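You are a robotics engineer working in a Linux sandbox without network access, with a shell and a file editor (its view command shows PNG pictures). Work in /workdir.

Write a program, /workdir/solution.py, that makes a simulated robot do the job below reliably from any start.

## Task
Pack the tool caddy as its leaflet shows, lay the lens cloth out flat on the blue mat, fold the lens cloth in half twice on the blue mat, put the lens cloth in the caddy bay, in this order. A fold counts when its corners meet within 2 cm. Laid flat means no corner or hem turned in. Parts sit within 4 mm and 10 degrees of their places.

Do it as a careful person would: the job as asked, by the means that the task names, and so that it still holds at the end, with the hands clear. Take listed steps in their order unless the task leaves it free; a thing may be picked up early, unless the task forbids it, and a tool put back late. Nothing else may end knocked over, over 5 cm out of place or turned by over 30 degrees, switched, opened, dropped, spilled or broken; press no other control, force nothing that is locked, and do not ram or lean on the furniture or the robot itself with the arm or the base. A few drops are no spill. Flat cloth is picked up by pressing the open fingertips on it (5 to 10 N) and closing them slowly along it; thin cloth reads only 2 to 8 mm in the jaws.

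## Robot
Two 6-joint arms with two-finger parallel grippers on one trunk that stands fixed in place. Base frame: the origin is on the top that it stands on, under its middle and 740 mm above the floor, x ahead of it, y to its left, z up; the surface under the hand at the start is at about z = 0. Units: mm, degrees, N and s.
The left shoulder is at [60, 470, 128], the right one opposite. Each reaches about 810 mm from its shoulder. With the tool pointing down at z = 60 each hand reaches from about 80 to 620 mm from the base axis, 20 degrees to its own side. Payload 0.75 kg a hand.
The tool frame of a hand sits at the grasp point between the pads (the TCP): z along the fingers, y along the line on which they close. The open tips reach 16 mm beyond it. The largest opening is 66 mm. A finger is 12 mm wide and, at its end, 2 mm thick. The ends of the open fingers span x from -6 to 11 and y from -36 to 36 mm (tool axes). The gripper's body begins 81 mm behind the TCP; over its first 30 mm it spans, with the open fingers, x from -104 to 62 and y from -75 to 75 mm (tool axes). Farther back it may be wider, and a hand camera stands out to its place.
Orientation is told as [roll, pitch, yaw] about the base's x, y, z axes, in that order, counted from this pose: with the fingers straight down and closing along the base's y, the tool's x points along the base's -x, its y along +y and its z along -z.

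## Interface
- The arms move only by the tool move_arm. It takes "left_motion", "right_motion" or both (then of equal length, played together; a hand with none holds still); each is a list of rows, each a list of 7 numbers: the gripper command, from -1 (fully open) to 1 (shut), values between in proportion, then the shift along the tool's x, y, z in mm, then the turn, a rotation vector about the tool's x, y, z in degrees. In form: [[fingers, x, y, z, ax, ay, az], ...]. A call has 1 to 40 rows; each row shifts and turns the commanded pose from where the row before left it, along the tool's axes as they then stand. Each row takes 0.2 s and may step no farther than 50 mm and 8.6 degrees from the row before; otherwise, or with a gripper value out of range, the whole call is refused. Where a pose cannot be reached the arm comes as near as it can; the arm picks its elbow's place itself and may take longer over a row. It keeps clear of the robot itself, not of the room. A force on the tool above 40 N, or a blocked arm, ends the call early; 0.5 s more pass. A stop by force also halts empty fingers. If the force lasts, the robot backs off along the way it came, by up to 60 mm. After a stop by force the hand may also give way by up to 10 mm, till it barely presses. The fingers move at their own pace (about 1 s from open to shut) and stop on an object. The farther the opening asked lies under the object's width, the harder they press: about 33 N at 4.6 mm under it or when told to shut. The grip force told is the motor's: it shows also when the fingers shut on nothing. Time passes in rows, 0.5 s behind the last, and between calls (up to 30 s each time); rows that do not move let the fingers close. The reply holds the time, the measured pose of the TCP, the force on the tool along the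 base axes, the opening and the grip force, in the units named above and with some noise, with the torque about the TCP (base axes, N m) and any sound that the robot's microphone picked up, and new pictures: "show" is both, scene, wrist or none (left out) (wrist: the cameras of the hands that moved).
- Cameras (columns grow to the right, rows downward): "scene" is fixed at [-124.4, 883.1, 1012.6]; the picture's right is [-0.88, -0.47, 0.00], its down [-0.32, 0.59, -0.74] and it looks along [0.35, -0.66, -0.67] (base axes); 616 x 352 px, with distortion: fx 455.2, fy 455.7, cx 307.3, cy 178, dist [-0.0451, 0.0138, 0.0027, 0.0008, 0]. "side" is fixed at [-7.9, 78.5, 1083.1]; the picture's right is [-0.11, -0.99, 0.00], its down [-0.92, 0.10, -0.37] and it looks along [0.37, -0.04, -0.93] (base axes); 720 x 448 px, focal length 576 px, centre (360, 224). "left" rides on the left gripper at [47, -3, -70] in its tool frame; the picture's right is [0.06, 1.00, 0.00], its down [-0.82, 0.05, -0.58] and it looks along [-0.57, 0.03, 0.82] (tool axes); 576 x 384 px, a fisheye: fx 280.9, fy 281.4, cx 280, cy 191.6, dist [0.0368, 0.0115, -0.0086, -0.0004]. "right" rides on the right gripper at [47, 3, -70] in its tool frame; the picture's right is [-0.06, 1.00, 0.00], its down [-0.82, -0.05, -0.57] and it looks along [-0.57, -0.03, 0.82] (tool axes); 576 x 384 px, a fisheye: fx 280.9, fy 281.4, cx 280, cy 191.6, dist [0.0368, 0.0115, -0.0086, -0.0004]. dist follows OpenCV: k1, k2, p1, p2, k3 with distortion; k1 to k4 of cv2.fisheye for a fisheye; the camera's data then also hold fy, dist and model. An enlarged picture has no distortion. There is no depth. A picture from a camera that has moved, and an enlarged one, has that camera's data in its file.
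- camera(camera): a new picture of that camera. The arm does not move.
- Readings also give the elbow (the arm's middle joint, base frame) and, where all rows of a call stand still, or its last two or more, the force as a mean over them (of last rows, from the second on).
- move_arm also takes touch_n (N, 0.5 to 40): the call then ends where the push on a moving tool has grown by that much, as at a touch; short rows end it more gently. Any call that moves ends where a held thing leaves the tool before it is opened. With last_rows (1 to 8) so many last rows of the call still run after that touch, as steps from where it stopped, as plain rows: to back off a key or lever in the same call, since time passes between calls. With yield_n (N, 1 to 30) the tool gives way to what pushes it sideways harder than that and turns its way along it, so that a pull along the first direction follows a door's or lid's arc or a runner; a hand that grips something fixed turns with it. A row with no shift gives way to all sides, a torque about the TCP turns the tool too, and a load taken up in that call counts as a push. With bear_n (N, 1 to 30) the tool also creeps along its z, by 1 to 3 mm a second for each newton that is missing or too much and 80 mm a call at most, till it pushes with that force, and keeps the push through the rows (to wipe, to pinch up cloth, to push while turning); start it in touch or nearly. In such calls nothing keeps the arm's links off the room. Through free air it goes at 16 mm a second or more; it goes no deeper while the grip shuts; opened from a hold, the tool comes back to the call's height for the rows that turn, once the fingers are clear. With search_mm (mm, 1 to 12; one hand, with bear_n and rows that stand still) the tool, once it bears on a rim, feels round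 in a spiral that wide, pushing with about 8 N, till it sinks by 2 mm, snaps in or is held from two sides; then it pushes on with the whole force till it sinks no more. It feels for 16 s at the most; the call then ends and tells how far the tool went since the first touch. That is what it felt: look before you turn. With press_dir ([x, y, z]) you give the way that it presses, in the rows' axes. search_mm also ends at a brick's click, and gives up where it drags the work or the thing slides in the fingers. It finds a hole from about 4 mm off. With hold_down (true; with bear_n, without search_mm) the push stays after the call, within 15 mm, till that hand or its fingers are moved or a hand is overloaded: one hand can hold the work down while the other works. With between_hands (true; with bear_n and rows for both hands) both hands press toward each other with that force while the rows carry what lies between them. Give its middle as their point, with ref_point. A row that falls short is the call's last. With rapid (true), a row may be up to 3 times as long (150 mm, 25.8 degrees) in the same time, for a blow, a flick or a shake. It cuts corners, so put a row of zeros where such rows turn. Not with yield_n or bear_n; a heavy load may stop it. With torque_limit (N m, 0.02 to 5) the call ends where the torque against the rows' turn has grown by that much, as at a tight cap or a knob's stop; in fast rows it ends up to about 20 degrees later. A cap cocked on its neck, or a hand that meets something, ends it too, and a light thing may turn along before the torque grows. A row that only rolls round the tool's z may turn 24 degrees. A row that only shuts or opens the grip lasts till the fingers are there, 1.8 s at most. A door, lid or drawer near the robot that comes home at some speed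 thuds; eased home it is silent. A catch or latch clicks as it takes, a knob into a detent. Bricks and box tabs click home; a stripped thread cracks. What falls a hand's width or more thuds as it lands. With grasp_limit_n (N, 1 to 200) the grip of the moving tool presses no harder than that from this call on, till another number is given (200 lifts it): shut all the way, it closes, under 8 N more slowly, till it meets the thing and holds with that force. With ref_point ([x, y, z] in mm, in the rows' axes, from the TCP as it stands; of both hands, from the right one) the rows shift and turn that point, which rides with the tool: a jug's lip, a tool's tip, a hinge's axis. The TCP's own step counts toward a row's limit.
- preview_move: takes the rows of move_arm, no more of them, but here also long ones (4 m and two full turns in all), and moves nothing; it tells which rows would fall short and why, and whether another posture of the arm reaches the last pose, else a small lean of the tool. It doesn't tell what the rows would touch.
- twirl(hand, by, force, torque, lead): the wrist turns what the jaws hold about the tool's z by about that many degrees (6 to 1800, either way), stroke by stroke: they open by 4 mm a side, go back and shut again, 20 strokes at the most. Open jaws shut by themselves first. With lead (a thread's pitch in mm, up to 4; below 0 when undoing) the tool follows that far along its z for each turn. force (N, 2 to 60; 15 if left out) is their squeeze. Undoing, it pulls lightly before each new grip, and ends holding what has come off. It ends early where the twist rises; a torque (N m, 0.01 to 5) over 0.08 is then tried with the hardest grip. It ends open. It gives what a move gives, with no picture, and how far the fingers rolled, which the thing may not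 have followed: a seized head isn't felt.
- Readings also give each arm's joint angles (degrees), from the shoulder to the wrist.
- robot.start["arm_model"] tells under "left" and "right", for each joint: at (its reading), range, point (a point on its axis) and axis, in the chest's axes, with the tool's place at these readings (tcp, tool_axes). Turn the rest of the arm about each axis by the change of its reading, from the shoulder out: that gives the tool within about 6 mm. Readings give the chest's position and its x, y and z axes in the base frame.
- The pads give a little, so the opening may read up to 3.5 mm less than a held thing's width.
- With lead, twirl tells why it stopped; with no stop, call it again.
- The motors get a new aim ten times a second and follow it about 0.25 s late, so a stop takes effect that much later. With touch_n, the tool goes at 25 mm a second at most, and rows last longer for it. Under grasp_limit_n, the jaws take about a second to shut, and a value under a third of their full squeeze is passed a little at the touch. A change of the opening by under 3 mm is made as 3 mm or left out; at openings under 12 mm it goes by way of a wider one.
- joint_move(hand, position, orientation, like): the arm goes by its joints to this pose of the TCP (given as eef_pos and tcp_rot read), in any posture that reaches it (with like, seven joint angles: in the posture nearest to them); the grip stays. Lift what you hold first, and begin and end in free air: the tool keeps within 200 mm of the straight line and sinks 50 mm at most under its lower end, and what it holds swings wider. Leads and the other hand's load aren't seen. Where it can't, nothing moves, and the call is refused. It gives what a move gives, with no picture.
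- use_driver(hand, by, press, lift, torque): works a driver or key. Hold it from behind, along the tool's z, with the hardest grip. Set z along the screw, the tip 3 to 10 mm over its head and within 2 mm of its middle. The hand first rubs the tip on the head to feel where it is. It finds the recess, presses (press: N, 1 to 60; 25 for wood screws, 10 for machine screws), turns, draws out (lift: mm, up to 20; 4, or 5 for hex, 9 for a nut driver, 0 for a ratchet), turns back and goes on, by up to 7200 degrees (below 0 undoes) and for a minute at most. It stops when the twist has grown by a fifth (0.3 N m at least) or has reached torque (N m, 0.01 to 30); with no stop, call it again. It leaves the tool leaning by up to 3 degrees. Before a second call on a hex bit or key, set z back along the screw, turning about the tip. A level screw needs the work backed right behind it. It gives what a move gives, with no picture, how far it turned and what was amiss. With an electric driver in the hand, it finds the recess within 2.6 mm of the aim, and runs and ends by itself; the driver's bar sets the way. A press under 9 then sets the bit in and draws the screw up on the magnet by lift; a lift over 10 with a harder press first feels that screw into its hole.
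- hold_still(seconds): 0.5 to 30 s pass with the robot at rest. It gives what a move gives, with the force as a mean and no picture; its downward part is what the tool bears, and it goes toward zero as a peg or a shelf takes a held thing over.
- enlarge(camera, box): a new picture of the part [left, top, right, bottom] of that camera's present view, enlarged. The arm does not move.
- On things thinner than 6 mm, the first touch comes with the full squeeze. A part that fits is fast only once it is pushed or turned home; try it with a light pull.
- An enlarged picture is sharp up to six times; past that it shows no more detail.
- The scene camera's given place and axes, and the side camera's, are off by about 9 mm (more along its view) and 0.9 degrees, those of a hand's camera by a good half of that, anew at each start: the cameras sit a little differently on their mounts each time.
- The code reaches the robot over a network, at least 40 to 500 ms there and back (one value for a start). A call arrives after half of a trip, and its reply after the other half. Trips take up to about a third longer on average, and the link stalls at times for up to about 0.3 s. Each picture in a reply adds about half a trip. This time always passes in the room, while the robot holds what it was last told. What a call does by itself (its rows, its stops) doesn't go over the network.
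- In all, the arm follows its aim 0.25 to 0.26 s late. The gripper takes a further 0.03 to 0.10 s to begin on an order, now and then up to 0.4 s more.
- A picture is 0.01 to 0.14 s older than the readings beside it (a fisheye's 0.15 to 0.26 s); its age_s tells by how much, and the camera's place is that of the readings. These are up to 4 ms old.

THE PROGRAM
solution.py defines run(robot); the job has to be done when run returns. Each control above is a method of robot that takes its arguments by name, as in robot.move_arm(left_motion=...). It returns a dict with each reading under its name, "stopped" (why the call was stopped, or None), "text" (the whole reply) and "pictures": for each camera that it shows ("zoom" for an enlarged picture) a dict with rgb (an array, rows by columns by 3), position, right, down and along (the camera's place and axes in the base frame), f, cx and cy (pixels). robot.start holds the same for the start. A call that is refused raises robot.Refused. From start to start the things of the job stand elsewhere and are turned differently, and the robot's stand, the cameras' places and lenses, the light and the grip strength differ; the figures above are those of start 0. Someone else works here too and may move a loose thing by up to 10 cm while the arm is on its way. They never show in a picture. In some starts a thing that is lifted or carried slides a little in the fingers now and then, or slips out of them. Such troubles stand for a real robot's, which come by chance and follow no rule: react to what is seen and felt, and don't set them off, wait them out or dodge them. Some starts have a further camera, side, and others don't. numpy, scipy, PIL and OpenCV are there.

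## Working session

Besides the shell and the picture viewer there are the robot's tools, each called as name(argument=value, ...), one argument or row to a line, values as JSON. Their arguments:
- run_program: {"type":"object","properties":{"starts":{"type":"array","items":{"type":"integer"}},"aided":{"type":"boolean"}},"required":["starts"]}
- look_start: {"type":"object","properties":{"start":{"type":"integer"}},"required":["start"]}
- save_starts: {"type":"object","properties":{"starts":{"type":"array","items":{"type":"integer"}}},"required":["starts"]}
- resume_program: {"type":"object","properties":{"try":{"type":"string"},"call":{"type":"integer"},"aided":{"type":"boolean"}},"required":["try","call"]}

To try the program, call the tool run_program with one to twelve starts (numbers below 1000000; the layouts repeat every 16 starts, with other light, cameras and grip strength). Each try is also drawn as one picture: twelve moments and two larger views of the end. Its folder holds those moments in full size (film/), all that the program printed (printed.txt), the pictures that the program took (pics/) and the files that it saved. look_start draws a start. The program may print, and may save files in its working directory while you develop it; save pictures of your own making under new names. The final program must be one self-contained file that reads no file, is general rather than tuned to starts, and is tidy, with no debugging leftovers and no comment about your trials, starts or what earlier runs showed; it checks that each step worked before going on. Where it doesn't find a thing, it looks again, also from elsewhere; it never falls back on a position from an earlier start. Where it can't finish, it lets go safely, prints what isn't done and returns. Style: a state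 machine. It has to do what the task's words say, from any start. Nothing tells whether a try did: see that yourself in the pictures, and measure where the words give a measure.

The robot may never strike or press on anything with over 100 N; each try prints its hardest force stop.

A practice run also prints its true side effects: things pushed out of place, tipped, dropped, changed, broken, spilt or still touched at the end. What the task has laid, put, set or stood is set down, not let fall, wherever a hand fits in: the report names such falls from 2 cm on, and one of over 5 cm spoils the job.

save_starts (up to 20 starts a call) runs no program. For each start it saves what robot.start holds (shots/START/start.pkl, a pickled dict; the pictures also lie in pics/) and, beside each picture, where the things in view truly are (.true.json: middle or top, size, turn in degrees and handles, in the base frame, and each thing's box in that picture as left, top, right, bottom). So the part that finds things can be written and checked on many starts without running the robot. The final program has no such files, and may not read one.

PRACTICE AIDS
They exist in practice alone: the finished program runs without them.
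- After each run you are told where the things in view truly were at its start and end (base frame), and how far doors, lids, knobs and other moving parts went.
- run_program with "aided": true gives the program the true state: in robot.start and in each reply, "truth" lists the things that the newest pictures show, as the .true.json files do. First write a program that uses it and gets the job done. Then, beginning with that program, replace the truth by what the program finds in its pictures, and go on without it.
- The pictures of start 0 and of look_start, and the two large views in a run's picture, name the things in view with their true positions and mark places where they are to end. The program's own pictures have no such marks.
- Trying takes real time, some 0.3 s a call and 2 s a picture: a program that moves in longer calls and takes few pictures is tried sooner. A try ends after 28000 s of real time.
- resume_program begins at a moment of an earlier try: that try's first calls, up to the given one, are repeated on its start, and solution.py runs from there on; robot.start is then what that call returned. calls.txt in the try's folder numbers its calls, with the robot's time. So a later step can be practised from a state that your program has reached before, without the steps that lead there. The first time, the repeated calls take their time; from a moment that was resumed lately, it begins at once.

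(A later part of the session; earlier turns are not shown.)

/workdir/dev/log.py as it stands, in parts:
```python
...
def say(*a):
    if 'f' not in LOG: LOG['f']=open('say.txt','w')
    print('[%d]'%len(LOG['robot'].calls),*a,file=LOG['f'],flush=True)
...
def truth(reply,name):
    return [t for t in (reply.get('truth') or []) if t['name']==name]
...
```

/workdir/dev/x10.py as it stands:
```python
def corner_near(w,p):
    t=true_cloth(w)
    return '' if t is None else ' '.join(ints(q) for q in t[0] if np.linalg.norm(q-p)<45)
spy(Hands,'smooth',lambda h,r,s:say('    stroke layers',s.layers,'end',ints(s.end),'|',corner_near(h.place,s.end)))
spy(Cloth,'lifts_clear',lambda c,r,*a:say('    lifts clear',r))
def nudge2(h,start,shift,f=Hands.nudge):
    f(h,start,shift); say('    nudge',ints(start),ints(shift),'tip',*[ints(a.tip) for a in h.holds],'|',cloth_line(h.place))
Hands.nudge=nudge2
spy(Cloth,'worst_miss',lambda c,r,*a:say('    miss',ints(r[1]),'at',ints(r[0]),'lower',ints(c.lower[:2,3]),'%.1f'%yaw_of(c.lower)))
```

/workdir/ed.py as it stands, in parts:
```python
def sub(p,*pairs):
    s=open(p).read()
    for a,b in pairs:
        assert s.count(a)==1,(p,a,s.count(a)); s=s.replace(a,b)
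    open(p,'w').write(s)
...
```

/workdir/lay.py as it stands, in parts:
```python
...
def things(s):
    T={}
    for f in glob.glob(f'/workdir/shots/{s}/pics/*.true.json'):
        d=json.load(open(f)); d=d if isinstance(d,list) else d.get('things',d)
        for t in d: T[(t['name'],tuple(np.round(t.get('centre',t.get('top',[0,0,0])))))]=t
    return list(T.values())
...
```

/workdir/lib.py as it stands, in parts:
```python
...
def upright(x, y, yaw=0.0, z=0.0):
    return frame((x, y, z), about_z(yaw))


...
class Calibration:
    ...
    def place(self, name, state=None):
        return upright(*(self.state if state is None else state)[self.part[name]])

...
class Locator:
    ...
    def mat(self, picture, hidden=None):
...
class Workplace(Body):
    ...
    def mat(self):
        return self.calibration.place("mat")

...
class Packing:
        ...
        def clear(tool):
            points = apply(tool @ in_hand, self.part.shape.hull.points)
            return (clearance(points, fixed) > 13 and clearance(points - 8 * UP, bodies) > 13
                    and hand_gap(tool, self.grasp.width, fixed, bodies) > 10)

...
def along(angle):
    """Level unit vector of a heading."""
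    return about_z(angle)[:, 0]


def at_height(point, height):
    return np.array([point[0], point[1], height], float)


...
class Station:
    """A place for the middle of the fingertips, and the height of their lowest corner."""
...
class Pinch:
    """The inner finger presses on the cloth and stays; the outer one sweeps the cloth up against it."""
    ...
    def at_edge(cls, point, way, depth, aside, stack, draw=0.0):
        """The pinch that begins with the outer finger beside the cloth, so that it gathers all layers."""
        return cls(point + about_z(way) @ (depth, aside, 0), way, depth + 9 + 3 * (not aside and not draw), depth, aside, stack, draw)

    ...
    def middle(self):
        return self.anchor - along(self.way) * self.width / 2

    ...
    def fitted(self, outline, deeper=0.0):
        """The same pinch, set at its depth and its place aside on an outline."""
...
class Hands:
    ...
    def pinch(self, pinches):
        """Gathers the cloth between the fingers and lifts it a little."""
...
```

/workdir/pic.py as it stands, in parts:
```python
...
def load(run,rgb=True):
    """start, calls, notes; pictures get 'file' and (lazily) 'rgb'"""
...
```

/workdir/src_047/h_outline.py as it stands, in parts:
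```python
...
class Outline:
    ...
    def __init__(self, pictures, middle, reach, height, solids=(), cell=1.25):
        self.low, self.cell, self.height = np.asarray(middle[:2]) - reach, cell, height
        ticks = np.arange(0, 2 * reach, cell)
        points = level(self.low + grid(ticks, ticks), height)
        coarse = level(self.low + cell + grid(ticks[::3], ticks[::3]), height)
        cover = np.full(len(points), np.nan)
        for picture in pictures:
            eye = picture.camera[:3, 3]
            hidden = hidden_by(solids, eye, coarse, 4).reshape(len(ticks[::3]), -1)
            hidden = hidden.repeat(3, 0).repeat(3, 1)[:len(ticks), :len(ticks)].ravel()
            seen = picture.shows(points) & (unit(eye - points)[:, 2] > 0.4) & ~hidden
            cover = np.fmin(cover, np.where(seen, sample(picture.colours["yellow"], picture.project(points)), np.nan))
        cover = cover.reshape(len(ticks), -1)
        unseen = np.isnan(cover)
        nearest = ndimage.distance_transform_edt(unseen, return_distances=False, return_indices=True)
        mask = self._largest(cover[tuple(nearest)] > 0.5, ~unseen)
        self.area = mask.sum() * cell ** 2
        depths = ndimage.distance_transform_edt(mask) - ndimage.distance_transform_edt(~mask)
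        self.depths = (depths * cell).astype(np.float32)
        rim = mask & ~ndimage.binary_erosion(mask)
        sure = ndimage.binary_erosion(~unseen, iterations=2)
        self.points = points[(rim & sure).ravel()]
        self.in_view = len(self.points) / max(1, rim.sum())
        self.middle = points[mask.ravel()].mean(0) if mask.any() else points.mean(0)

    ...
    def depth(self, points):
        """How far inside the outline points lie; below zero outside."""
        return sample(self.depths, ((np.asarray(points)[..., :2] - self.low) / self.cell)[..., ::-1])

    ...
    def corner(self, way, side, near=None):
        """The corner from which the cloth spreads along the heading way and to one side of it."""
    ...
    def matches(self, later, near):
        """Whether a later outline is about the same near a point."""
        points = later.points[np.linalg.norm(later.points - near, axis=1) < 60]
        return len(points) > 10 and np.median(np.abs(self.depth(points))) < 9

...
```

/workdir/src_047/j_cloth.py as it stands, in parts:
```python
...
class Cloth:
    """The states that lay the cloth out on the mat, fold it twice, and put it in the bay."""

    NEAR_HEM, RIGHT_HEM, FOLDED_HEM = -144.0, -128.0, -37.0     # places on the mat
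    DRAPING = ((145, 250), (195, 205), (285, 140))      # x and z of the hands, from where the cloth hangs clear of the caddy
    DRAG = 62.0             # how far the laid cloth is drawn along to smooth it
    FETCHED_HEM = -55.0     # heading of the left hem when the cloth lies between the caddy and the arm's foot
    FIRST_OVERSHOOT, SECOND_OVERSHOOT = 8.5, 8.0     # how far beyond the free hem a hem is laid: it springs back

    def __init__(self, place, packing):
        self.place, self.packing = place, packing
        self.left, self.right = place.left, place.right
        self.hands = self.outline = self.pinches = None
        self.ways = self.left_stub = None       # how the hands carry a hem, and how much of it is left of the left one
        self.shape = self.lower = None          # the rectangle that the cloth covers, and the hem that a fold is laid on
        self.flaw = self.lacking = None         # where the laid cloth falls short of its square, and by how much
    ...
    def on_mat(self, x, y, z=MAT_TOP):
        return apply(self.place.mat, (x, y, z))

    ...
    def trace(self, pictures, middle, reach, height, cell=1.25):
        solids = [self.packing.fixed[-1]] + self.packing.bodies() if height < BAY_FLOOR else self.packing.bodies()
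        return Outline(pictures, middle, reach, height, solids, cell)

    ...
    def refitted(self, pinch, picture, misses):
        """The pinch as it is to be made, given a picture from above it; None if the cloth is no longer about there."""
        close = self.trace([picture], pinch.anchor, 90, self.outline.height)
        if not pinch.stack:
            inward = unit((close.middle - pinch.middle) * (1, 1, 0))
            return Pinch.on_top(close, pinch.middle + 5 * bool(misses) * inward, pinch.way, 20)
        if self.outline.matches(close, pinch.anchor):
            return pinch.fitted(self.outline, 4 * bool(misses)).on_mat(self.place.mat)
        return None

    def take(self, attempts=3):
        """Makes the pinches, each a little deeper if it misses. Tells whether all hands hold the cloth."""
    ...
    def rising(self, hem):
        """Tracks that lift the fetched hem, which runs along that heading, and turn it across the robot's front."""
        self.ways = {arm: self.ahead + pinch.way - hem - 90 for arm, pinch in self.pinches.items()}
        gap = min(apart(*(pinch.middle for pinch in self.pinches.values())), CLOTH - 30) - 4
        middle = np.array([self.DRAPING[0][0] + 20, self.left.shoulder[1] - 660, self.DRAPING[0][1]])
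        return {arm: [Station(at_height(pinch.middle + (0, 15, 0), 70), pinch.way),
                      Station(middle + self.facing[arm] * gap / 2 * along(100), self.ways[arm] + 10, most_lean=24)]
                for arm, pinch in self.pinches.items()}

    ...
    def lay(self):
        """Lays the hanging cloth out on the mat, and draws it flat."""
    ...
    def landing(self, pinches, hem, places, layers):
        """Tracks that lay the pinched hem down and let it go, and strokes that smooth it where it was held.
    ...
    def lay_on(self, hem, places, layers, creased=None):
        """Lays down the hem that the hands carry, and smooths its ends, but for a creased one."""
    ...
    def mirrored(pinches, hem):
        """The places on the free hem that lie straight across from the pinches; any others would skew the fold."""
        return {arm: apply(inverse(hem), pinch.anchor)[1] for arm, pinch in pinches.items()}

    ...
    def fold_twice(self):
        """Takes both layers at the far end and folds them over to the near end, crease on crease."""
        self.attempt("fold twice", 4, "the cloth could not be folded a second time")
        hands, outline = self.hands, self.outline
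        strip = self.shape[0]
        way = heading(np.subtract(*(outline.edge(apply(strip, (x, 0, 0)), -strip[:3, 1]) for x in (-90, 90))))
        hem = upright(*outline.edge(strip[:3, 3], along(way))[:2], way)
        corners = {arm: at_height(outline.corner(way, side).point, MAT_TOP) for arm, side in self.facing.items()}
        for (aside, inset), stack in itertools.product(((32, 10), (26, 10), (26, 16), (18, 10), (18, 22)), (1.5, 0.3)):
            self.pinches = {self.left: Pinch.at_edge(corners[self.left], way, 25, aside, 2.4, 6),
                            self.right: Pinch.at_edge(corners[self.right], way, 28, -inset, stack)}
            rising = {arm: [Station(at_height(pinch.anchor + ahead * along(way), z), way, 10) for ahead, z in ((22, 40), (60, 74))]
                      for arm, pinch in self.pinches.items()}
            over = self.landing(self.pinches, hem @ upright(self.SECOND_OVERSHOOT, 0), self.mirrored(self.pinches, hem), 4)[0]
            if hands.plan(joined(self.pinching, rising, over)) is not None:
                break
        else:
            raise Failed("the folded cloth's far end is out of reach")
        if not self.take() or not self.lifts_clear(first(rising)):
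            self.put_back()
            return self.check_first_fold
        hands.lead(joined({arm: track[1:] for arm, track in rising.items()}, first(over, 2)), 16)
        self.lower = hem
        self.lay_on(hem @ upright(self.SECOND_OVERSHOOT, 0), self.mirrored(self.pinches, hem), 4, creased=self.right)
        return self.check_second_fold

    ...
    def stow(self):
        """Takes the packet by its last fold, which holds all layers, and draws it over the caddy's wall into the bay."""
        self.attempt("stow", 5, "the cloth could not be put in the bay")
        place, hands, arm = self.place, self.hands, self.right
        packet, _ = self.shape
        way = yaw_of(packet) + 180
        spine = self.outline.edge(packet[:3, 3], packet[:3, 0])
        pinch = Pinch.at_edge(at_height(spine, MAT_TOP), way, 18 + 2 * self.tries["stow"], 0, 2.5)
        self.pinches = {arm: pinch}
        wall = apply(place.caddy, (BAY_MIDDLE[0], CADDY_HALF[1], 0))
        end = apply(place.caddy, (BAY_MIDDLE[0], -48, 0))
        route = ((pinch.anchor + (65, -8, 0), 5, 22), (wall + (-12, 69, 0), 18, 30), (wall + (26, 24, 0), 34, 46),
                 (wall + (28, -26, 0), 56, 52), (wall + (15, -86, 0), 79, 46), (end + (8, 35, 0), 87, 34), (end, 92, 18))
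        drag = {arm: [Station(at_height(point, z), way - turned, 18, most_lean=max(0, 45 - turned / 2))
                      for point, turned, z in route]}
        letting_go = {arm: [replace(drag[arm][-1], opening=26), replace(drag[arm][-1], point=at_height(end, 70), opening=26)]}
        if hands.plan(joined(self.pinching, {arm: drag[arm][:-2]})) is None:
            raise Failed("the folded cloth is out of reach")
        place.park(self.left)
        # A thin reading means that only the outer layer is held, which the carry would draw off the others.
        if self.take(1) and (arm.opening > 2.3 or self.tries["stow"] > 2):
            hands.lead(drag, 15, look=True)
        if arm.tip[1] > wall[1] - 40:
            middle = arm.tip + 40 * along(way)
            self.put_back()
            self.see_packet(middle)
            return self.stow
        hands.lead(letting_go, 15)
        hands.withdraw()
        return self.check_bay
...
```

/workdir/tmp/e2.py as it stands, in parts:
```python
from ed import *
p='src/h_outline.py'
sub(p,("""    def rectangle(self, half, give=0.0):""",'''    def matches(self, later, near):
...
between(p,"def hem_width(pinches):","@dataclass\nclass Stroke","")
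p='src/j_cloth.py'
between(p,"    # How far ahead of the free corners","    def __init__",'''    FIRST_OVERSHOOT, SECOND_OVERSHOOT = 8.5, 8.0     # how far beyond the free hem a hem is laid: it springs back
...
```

```bash
cd /workdir && grep -n "VAR\|variant\|V=" dev/x8.py dev/x9.py | head -5; python3 - <<'EOF'
import pic
for s in (80,81,82):
    st=pic.load('047_start%d'%s)[0]; print([k for k in st], st['text'][:100] if 'text' in st else '')
    break
EOF
```

```text
['stopped', 'text', 'time_s', 'left_eef_pos', 'left_tcp_rot', 'left_force', 'left_torque', 'left_grip_width', 'left_grip_force', 'left_joint angles', 'left_elbow', 'right_eef_pos', 'right_tcp_rot', 'right_force', 'right_torque', 'right_grip_width', 'right_grip_force', 'right_joint angles', 'right_elbow', 'chest position', 'chest axes', 'truth', 'pictures', 'arm_model'] time_s: 0.0
left_eef_pos: [396.4, 469.2, 280.1]
left_tcp_rot: [0.1, 0.6, 0.0]
left_force: [0.0, -0.1
```

```bash
cd /workdir && cat > tmp/e1.py <<'EOF'
from ed import *
sub('src/h_outline.py',('''        self.low, self.cell, self.height = np.asarray(middle[:2]) - reach, cell, height
''','''        self.pictures, self.low, self.cell, self.height = pictures, np.asarray(middle[:2]) - reach, cell, height
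'''),('''return len(points) > 10 and np.median(np.abs(self.depth(points))) < 9''','''return len(points) > 10 and np.percentile(np.abs(self.depth(points)), 30) < 7'''))
sub('src/j_cloth.py',('''        if self.outline.matches(close, pinch.anchor):
            return pinch.fitted(self.outline, 4 * bool(misses)).on_mat(self.place.mat)
        return None
''','''        if misses:
            return pinch.fitted(close, 4).on_mat(self.place.mat)
        if not self.outline.matches(close, pinch.anchor):
            return None
        # Cloth that stands up seems to reach too far from any one place; only what both views show is on the mat.
        return pinch.fitted(self.trace(self.outline.pictures + [picture], pinch.anchor, 90, close.height)).on_mat(self.place.mat)
'''),
('FIRST_OVERSHOOT, SECOND_OVERSHOOT = 8.5, 8.0','FIRST_OVERSHOOT, SECOND_OVERSHOOT = 7.5, 8.0'),
('''        """Tracks that lift the fetched hem, which runs along that heading, and turn it across the robot's front."""''',
 '''        """Tracks that draw the fetched hem, which runs along that heading, clear of the caddy, lift it,
        and turn it across the robot's front."""'''),
('''        return {arm: [Station(at_height(pinch.middle + (0, 15, 0), 70), pinch.way),
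''','''        clear = {arm: pinch.middle + (-25, 0, 0) + 25 * (arm is self.right) * along(hem - 90) for arm, pinch in self.pinches.items()}
        return {arm: [Station(at_height(clear[arm], 20), pinch.way), Station(at_height(clear[arm] + (0, 15, 0), 80), pinch.way),
'''),
('''        for (aside, inset), stack in itertools.product(((32, 10), (26, 10), (26, 16), (18, 10), (18, 22)), (1.5, 0.3)):
            self.pinches = {self.left: Pinch.at_edge(corners[self.left], way, 25, aside, 2.4, 6),
''','''        narrower = (outline.corner(way + 180, -1).point - corners[self.left]) @ along(way - 90)
        goal = hem @ upright(self.SECOND_OVERSHOOT, -np.clip(narrower + 2, 0, 10))
        for (aside, inset), stack in itertools.product(((26, 14), (20, 14), (20, 10), (18, 22)), (1.5, 0.3)):
            self.pinches = {self.left: Pinch.at_edge(corners[self.left], way, 25, aside, 2.4, 12),
'''),
('''            over = self.landing(self.pinches, hem @ upright(self.SECOND_OVERSHOOT, 0), self.mirrored(self.pinches, hem), 4)[0]''',
 '''            over = self.landing(self.pinches, goal, self.mirrored(self.pinches, hem), 4)[0]'''),
('''        self.lay_on(hem @ upright(self.SECOND_OVERSHOOT, 0), self.mirrored''','''        self.lay_on(goal, self.mirrored'''),
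('''way, 18 + 2 * self.tries["stow"], 0, 2.5)''','''way, 12 + 4 * self.tries["stow"], 0, 2.5, self.STOW_DRAW)'''),
('''        # A thin reading means that only the outer layer is held, which the carry would draw off the others.
        if self.take(1) and (arm.opening > 2.3 or self.tries["stow"] > 2):
''','''        if self.take(1):
'''),
('''    DRAG = 62.0 ''','''    STOW_DRAW = 8.0
    DRAG = 62.0 '''))
EOF
PYTHONPATH=.:$PYTHONPATH python3 tmp/e1.py
python3 - <<'EOF'
import lay
P=[]
for s in range(16):
    T=lay.things(s); T=T.values() if isinstance(T,dict) else T
    P.append([[round(v) for v in t['centre'][:2]] for t in T if t['name']=='lens cloth'][0]+[[round(v) for v in t['centre'][:2]] for t in T if t['name']=='solder pump'][0])
print(P)
open('dev/var.py','w').write('''LAYOUTS=np.array(%r)
def layout(robot):
    try: return int(np.linalg.norm(LAYOUTS-np.r_[truth(robot.start,'lens cloth')[0]['centre'][:2],truth(robot.start,'solder pump')[0]['centre'][:2]],axis=1).argmin())
    except Exception: return 0
def trial2(robot,f=trial):
    variant(layout(robot)); f(robot)
trial=trial2
'''%P)
EOF
cat > dev/x11.py <<'EOF'
def variant(n):
    Cloth.STOW_DRAW=(5.0,10.0)[n%2]; say('variant',n,Cloth.STOW_DRAW)
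EOF
python3 build.py dev/log.py dev/why.py dev/full.py dev/x10.py dev/var.py dev/x11.py; python3 dryc.py 0 1 7 | tail; for s in 0 1 7; do grep -E "variant|Error" tmp/dry$s.txt; sed -n '/>> lift/,/<< lift/p' tmp/dry$s.txt | grep plan;  sed -n '/>> fold_twice/,$p' tmp/dry$s.txt | grep -E "plan|fitted"; done
```

```text
[[325, -440, 511, -397], [302, -583, 423, -408], [309, -583, 672, -514], [330, -523, 458, -351], [300, -533, 493, -337], [298, -471, 439, -313], [325, -540, 428, -392], [378, -514, 439, -334], [325, -490, 470, -368], [342, -510, 666, -552], [322, -588, 454, -391], [325, -490, 515, -421], [300, -511, 542, -578], [301, -526, 306, -391], [301, -527, 496, -362], [325, -490, 483, -425]]
===== 0
{} 304
===== 1
{} 307
===== 7
{} 319
[0] variant 0 5.0
[9]   plan 0 [('l', 1, 24)]
[9]   plan 0 [('l', 1, 24), ('r', -1, 0)]
[60]   plan 0 [('l', -1, -16), ('r', -1, 32)]
[63]     fitted [1. 1.] G25 aside 26
[63]     fitted [ 1.5 -0.5] G28 aside -14
[73]   plan 0 [('l', 1, 0)]
[83]   plan 0 [('r', -1, 20)]
[86]     fitted [0. 0.] G16 aside 0
[0] variant 1 10.0
[10]   plan 0 [('l', 1, 24)]
[10]   plan 0 [('l', 1, 24), ('r', -1, 12)]
[60]   plan 0 [('l', -1, -24), ('r', 1, -8)]
[63]     fitted [1. 1.] G25 aside 26
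[63]     fitted [ 1.5 -0.5] G28 aside -14
[73]   plan 0 [('l', 1, 0)]
[83]   plan 0 [('r', -1, 0)]
[86]     fitted [0. 0.] G16 aside 0
[0] variant 7 10.0
[11]   plan 0 [('l', 1, 24)]
[11]   plan 0 [('l', 1, 24), ('r', -1, 0)]
[62]   plan 0 [('l', -1, -8), ('r', 1, -24)]
[65]     fitted [1. 1.] G25 aside 26
[65]     fitted [ 1.5 -0.5] G28 aside -14
[75]   plan 0 [('l', 1, 0)]
[85]   plan 0 [('r', -1, 8)]
[88]     fitted [0. 0.] G16 aside 0
```

```bash
cd /workdir && ls && tail -5 solution.py && cat dev/x11.py && wc -l src/*.py
```

```text
aik.py
ba.py
ba2.py
ba3.py
build.py
calls.py
cover.py
crops.py
dev
dry10.py
dryc.py
dryp.py
ed.py
err.py
f2.py
fake.py
fing.py
fingfit.py
flat.py
fric.py
fric2.py
fric3.py
fric4.py
geo.py
go.sh
hdata.py
hev.py
kin.py
lay.py
lib.py
m.py
mont.py
off.py
pdata.py
pic.py
pics
res.py
runs
shots
solution.py
src
src_036
src_046
src_047
start0
t_cal.py
tmp
tune.py
tv.py
tv2.py
z.py
zc.py
trial=trial2


def variant(n):
    Cloth.STOW_DRAW=(5.0,10.0)[n%2]; say('variant',n,Cloth.STOW_DRAW)
def variant(n):
    Cloth.STOW_DRAW=(5.0,10.0)[n%2]; say('variant',n,Cloth.STOW_DRAW)
   210 src/a_geometry.py
   216 src/b_vision.py
   450 src/c_robot.py
   231 src/d_fixtures.py
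   179 src/e_parts.py
   111 src/f_workplace.py
   525 src/g_packing.py
   131 src/h_outline.py
   336 src/i_hands.py
   479 src/j_cloth.py
    26 src/k_main.py
  2894 total
```

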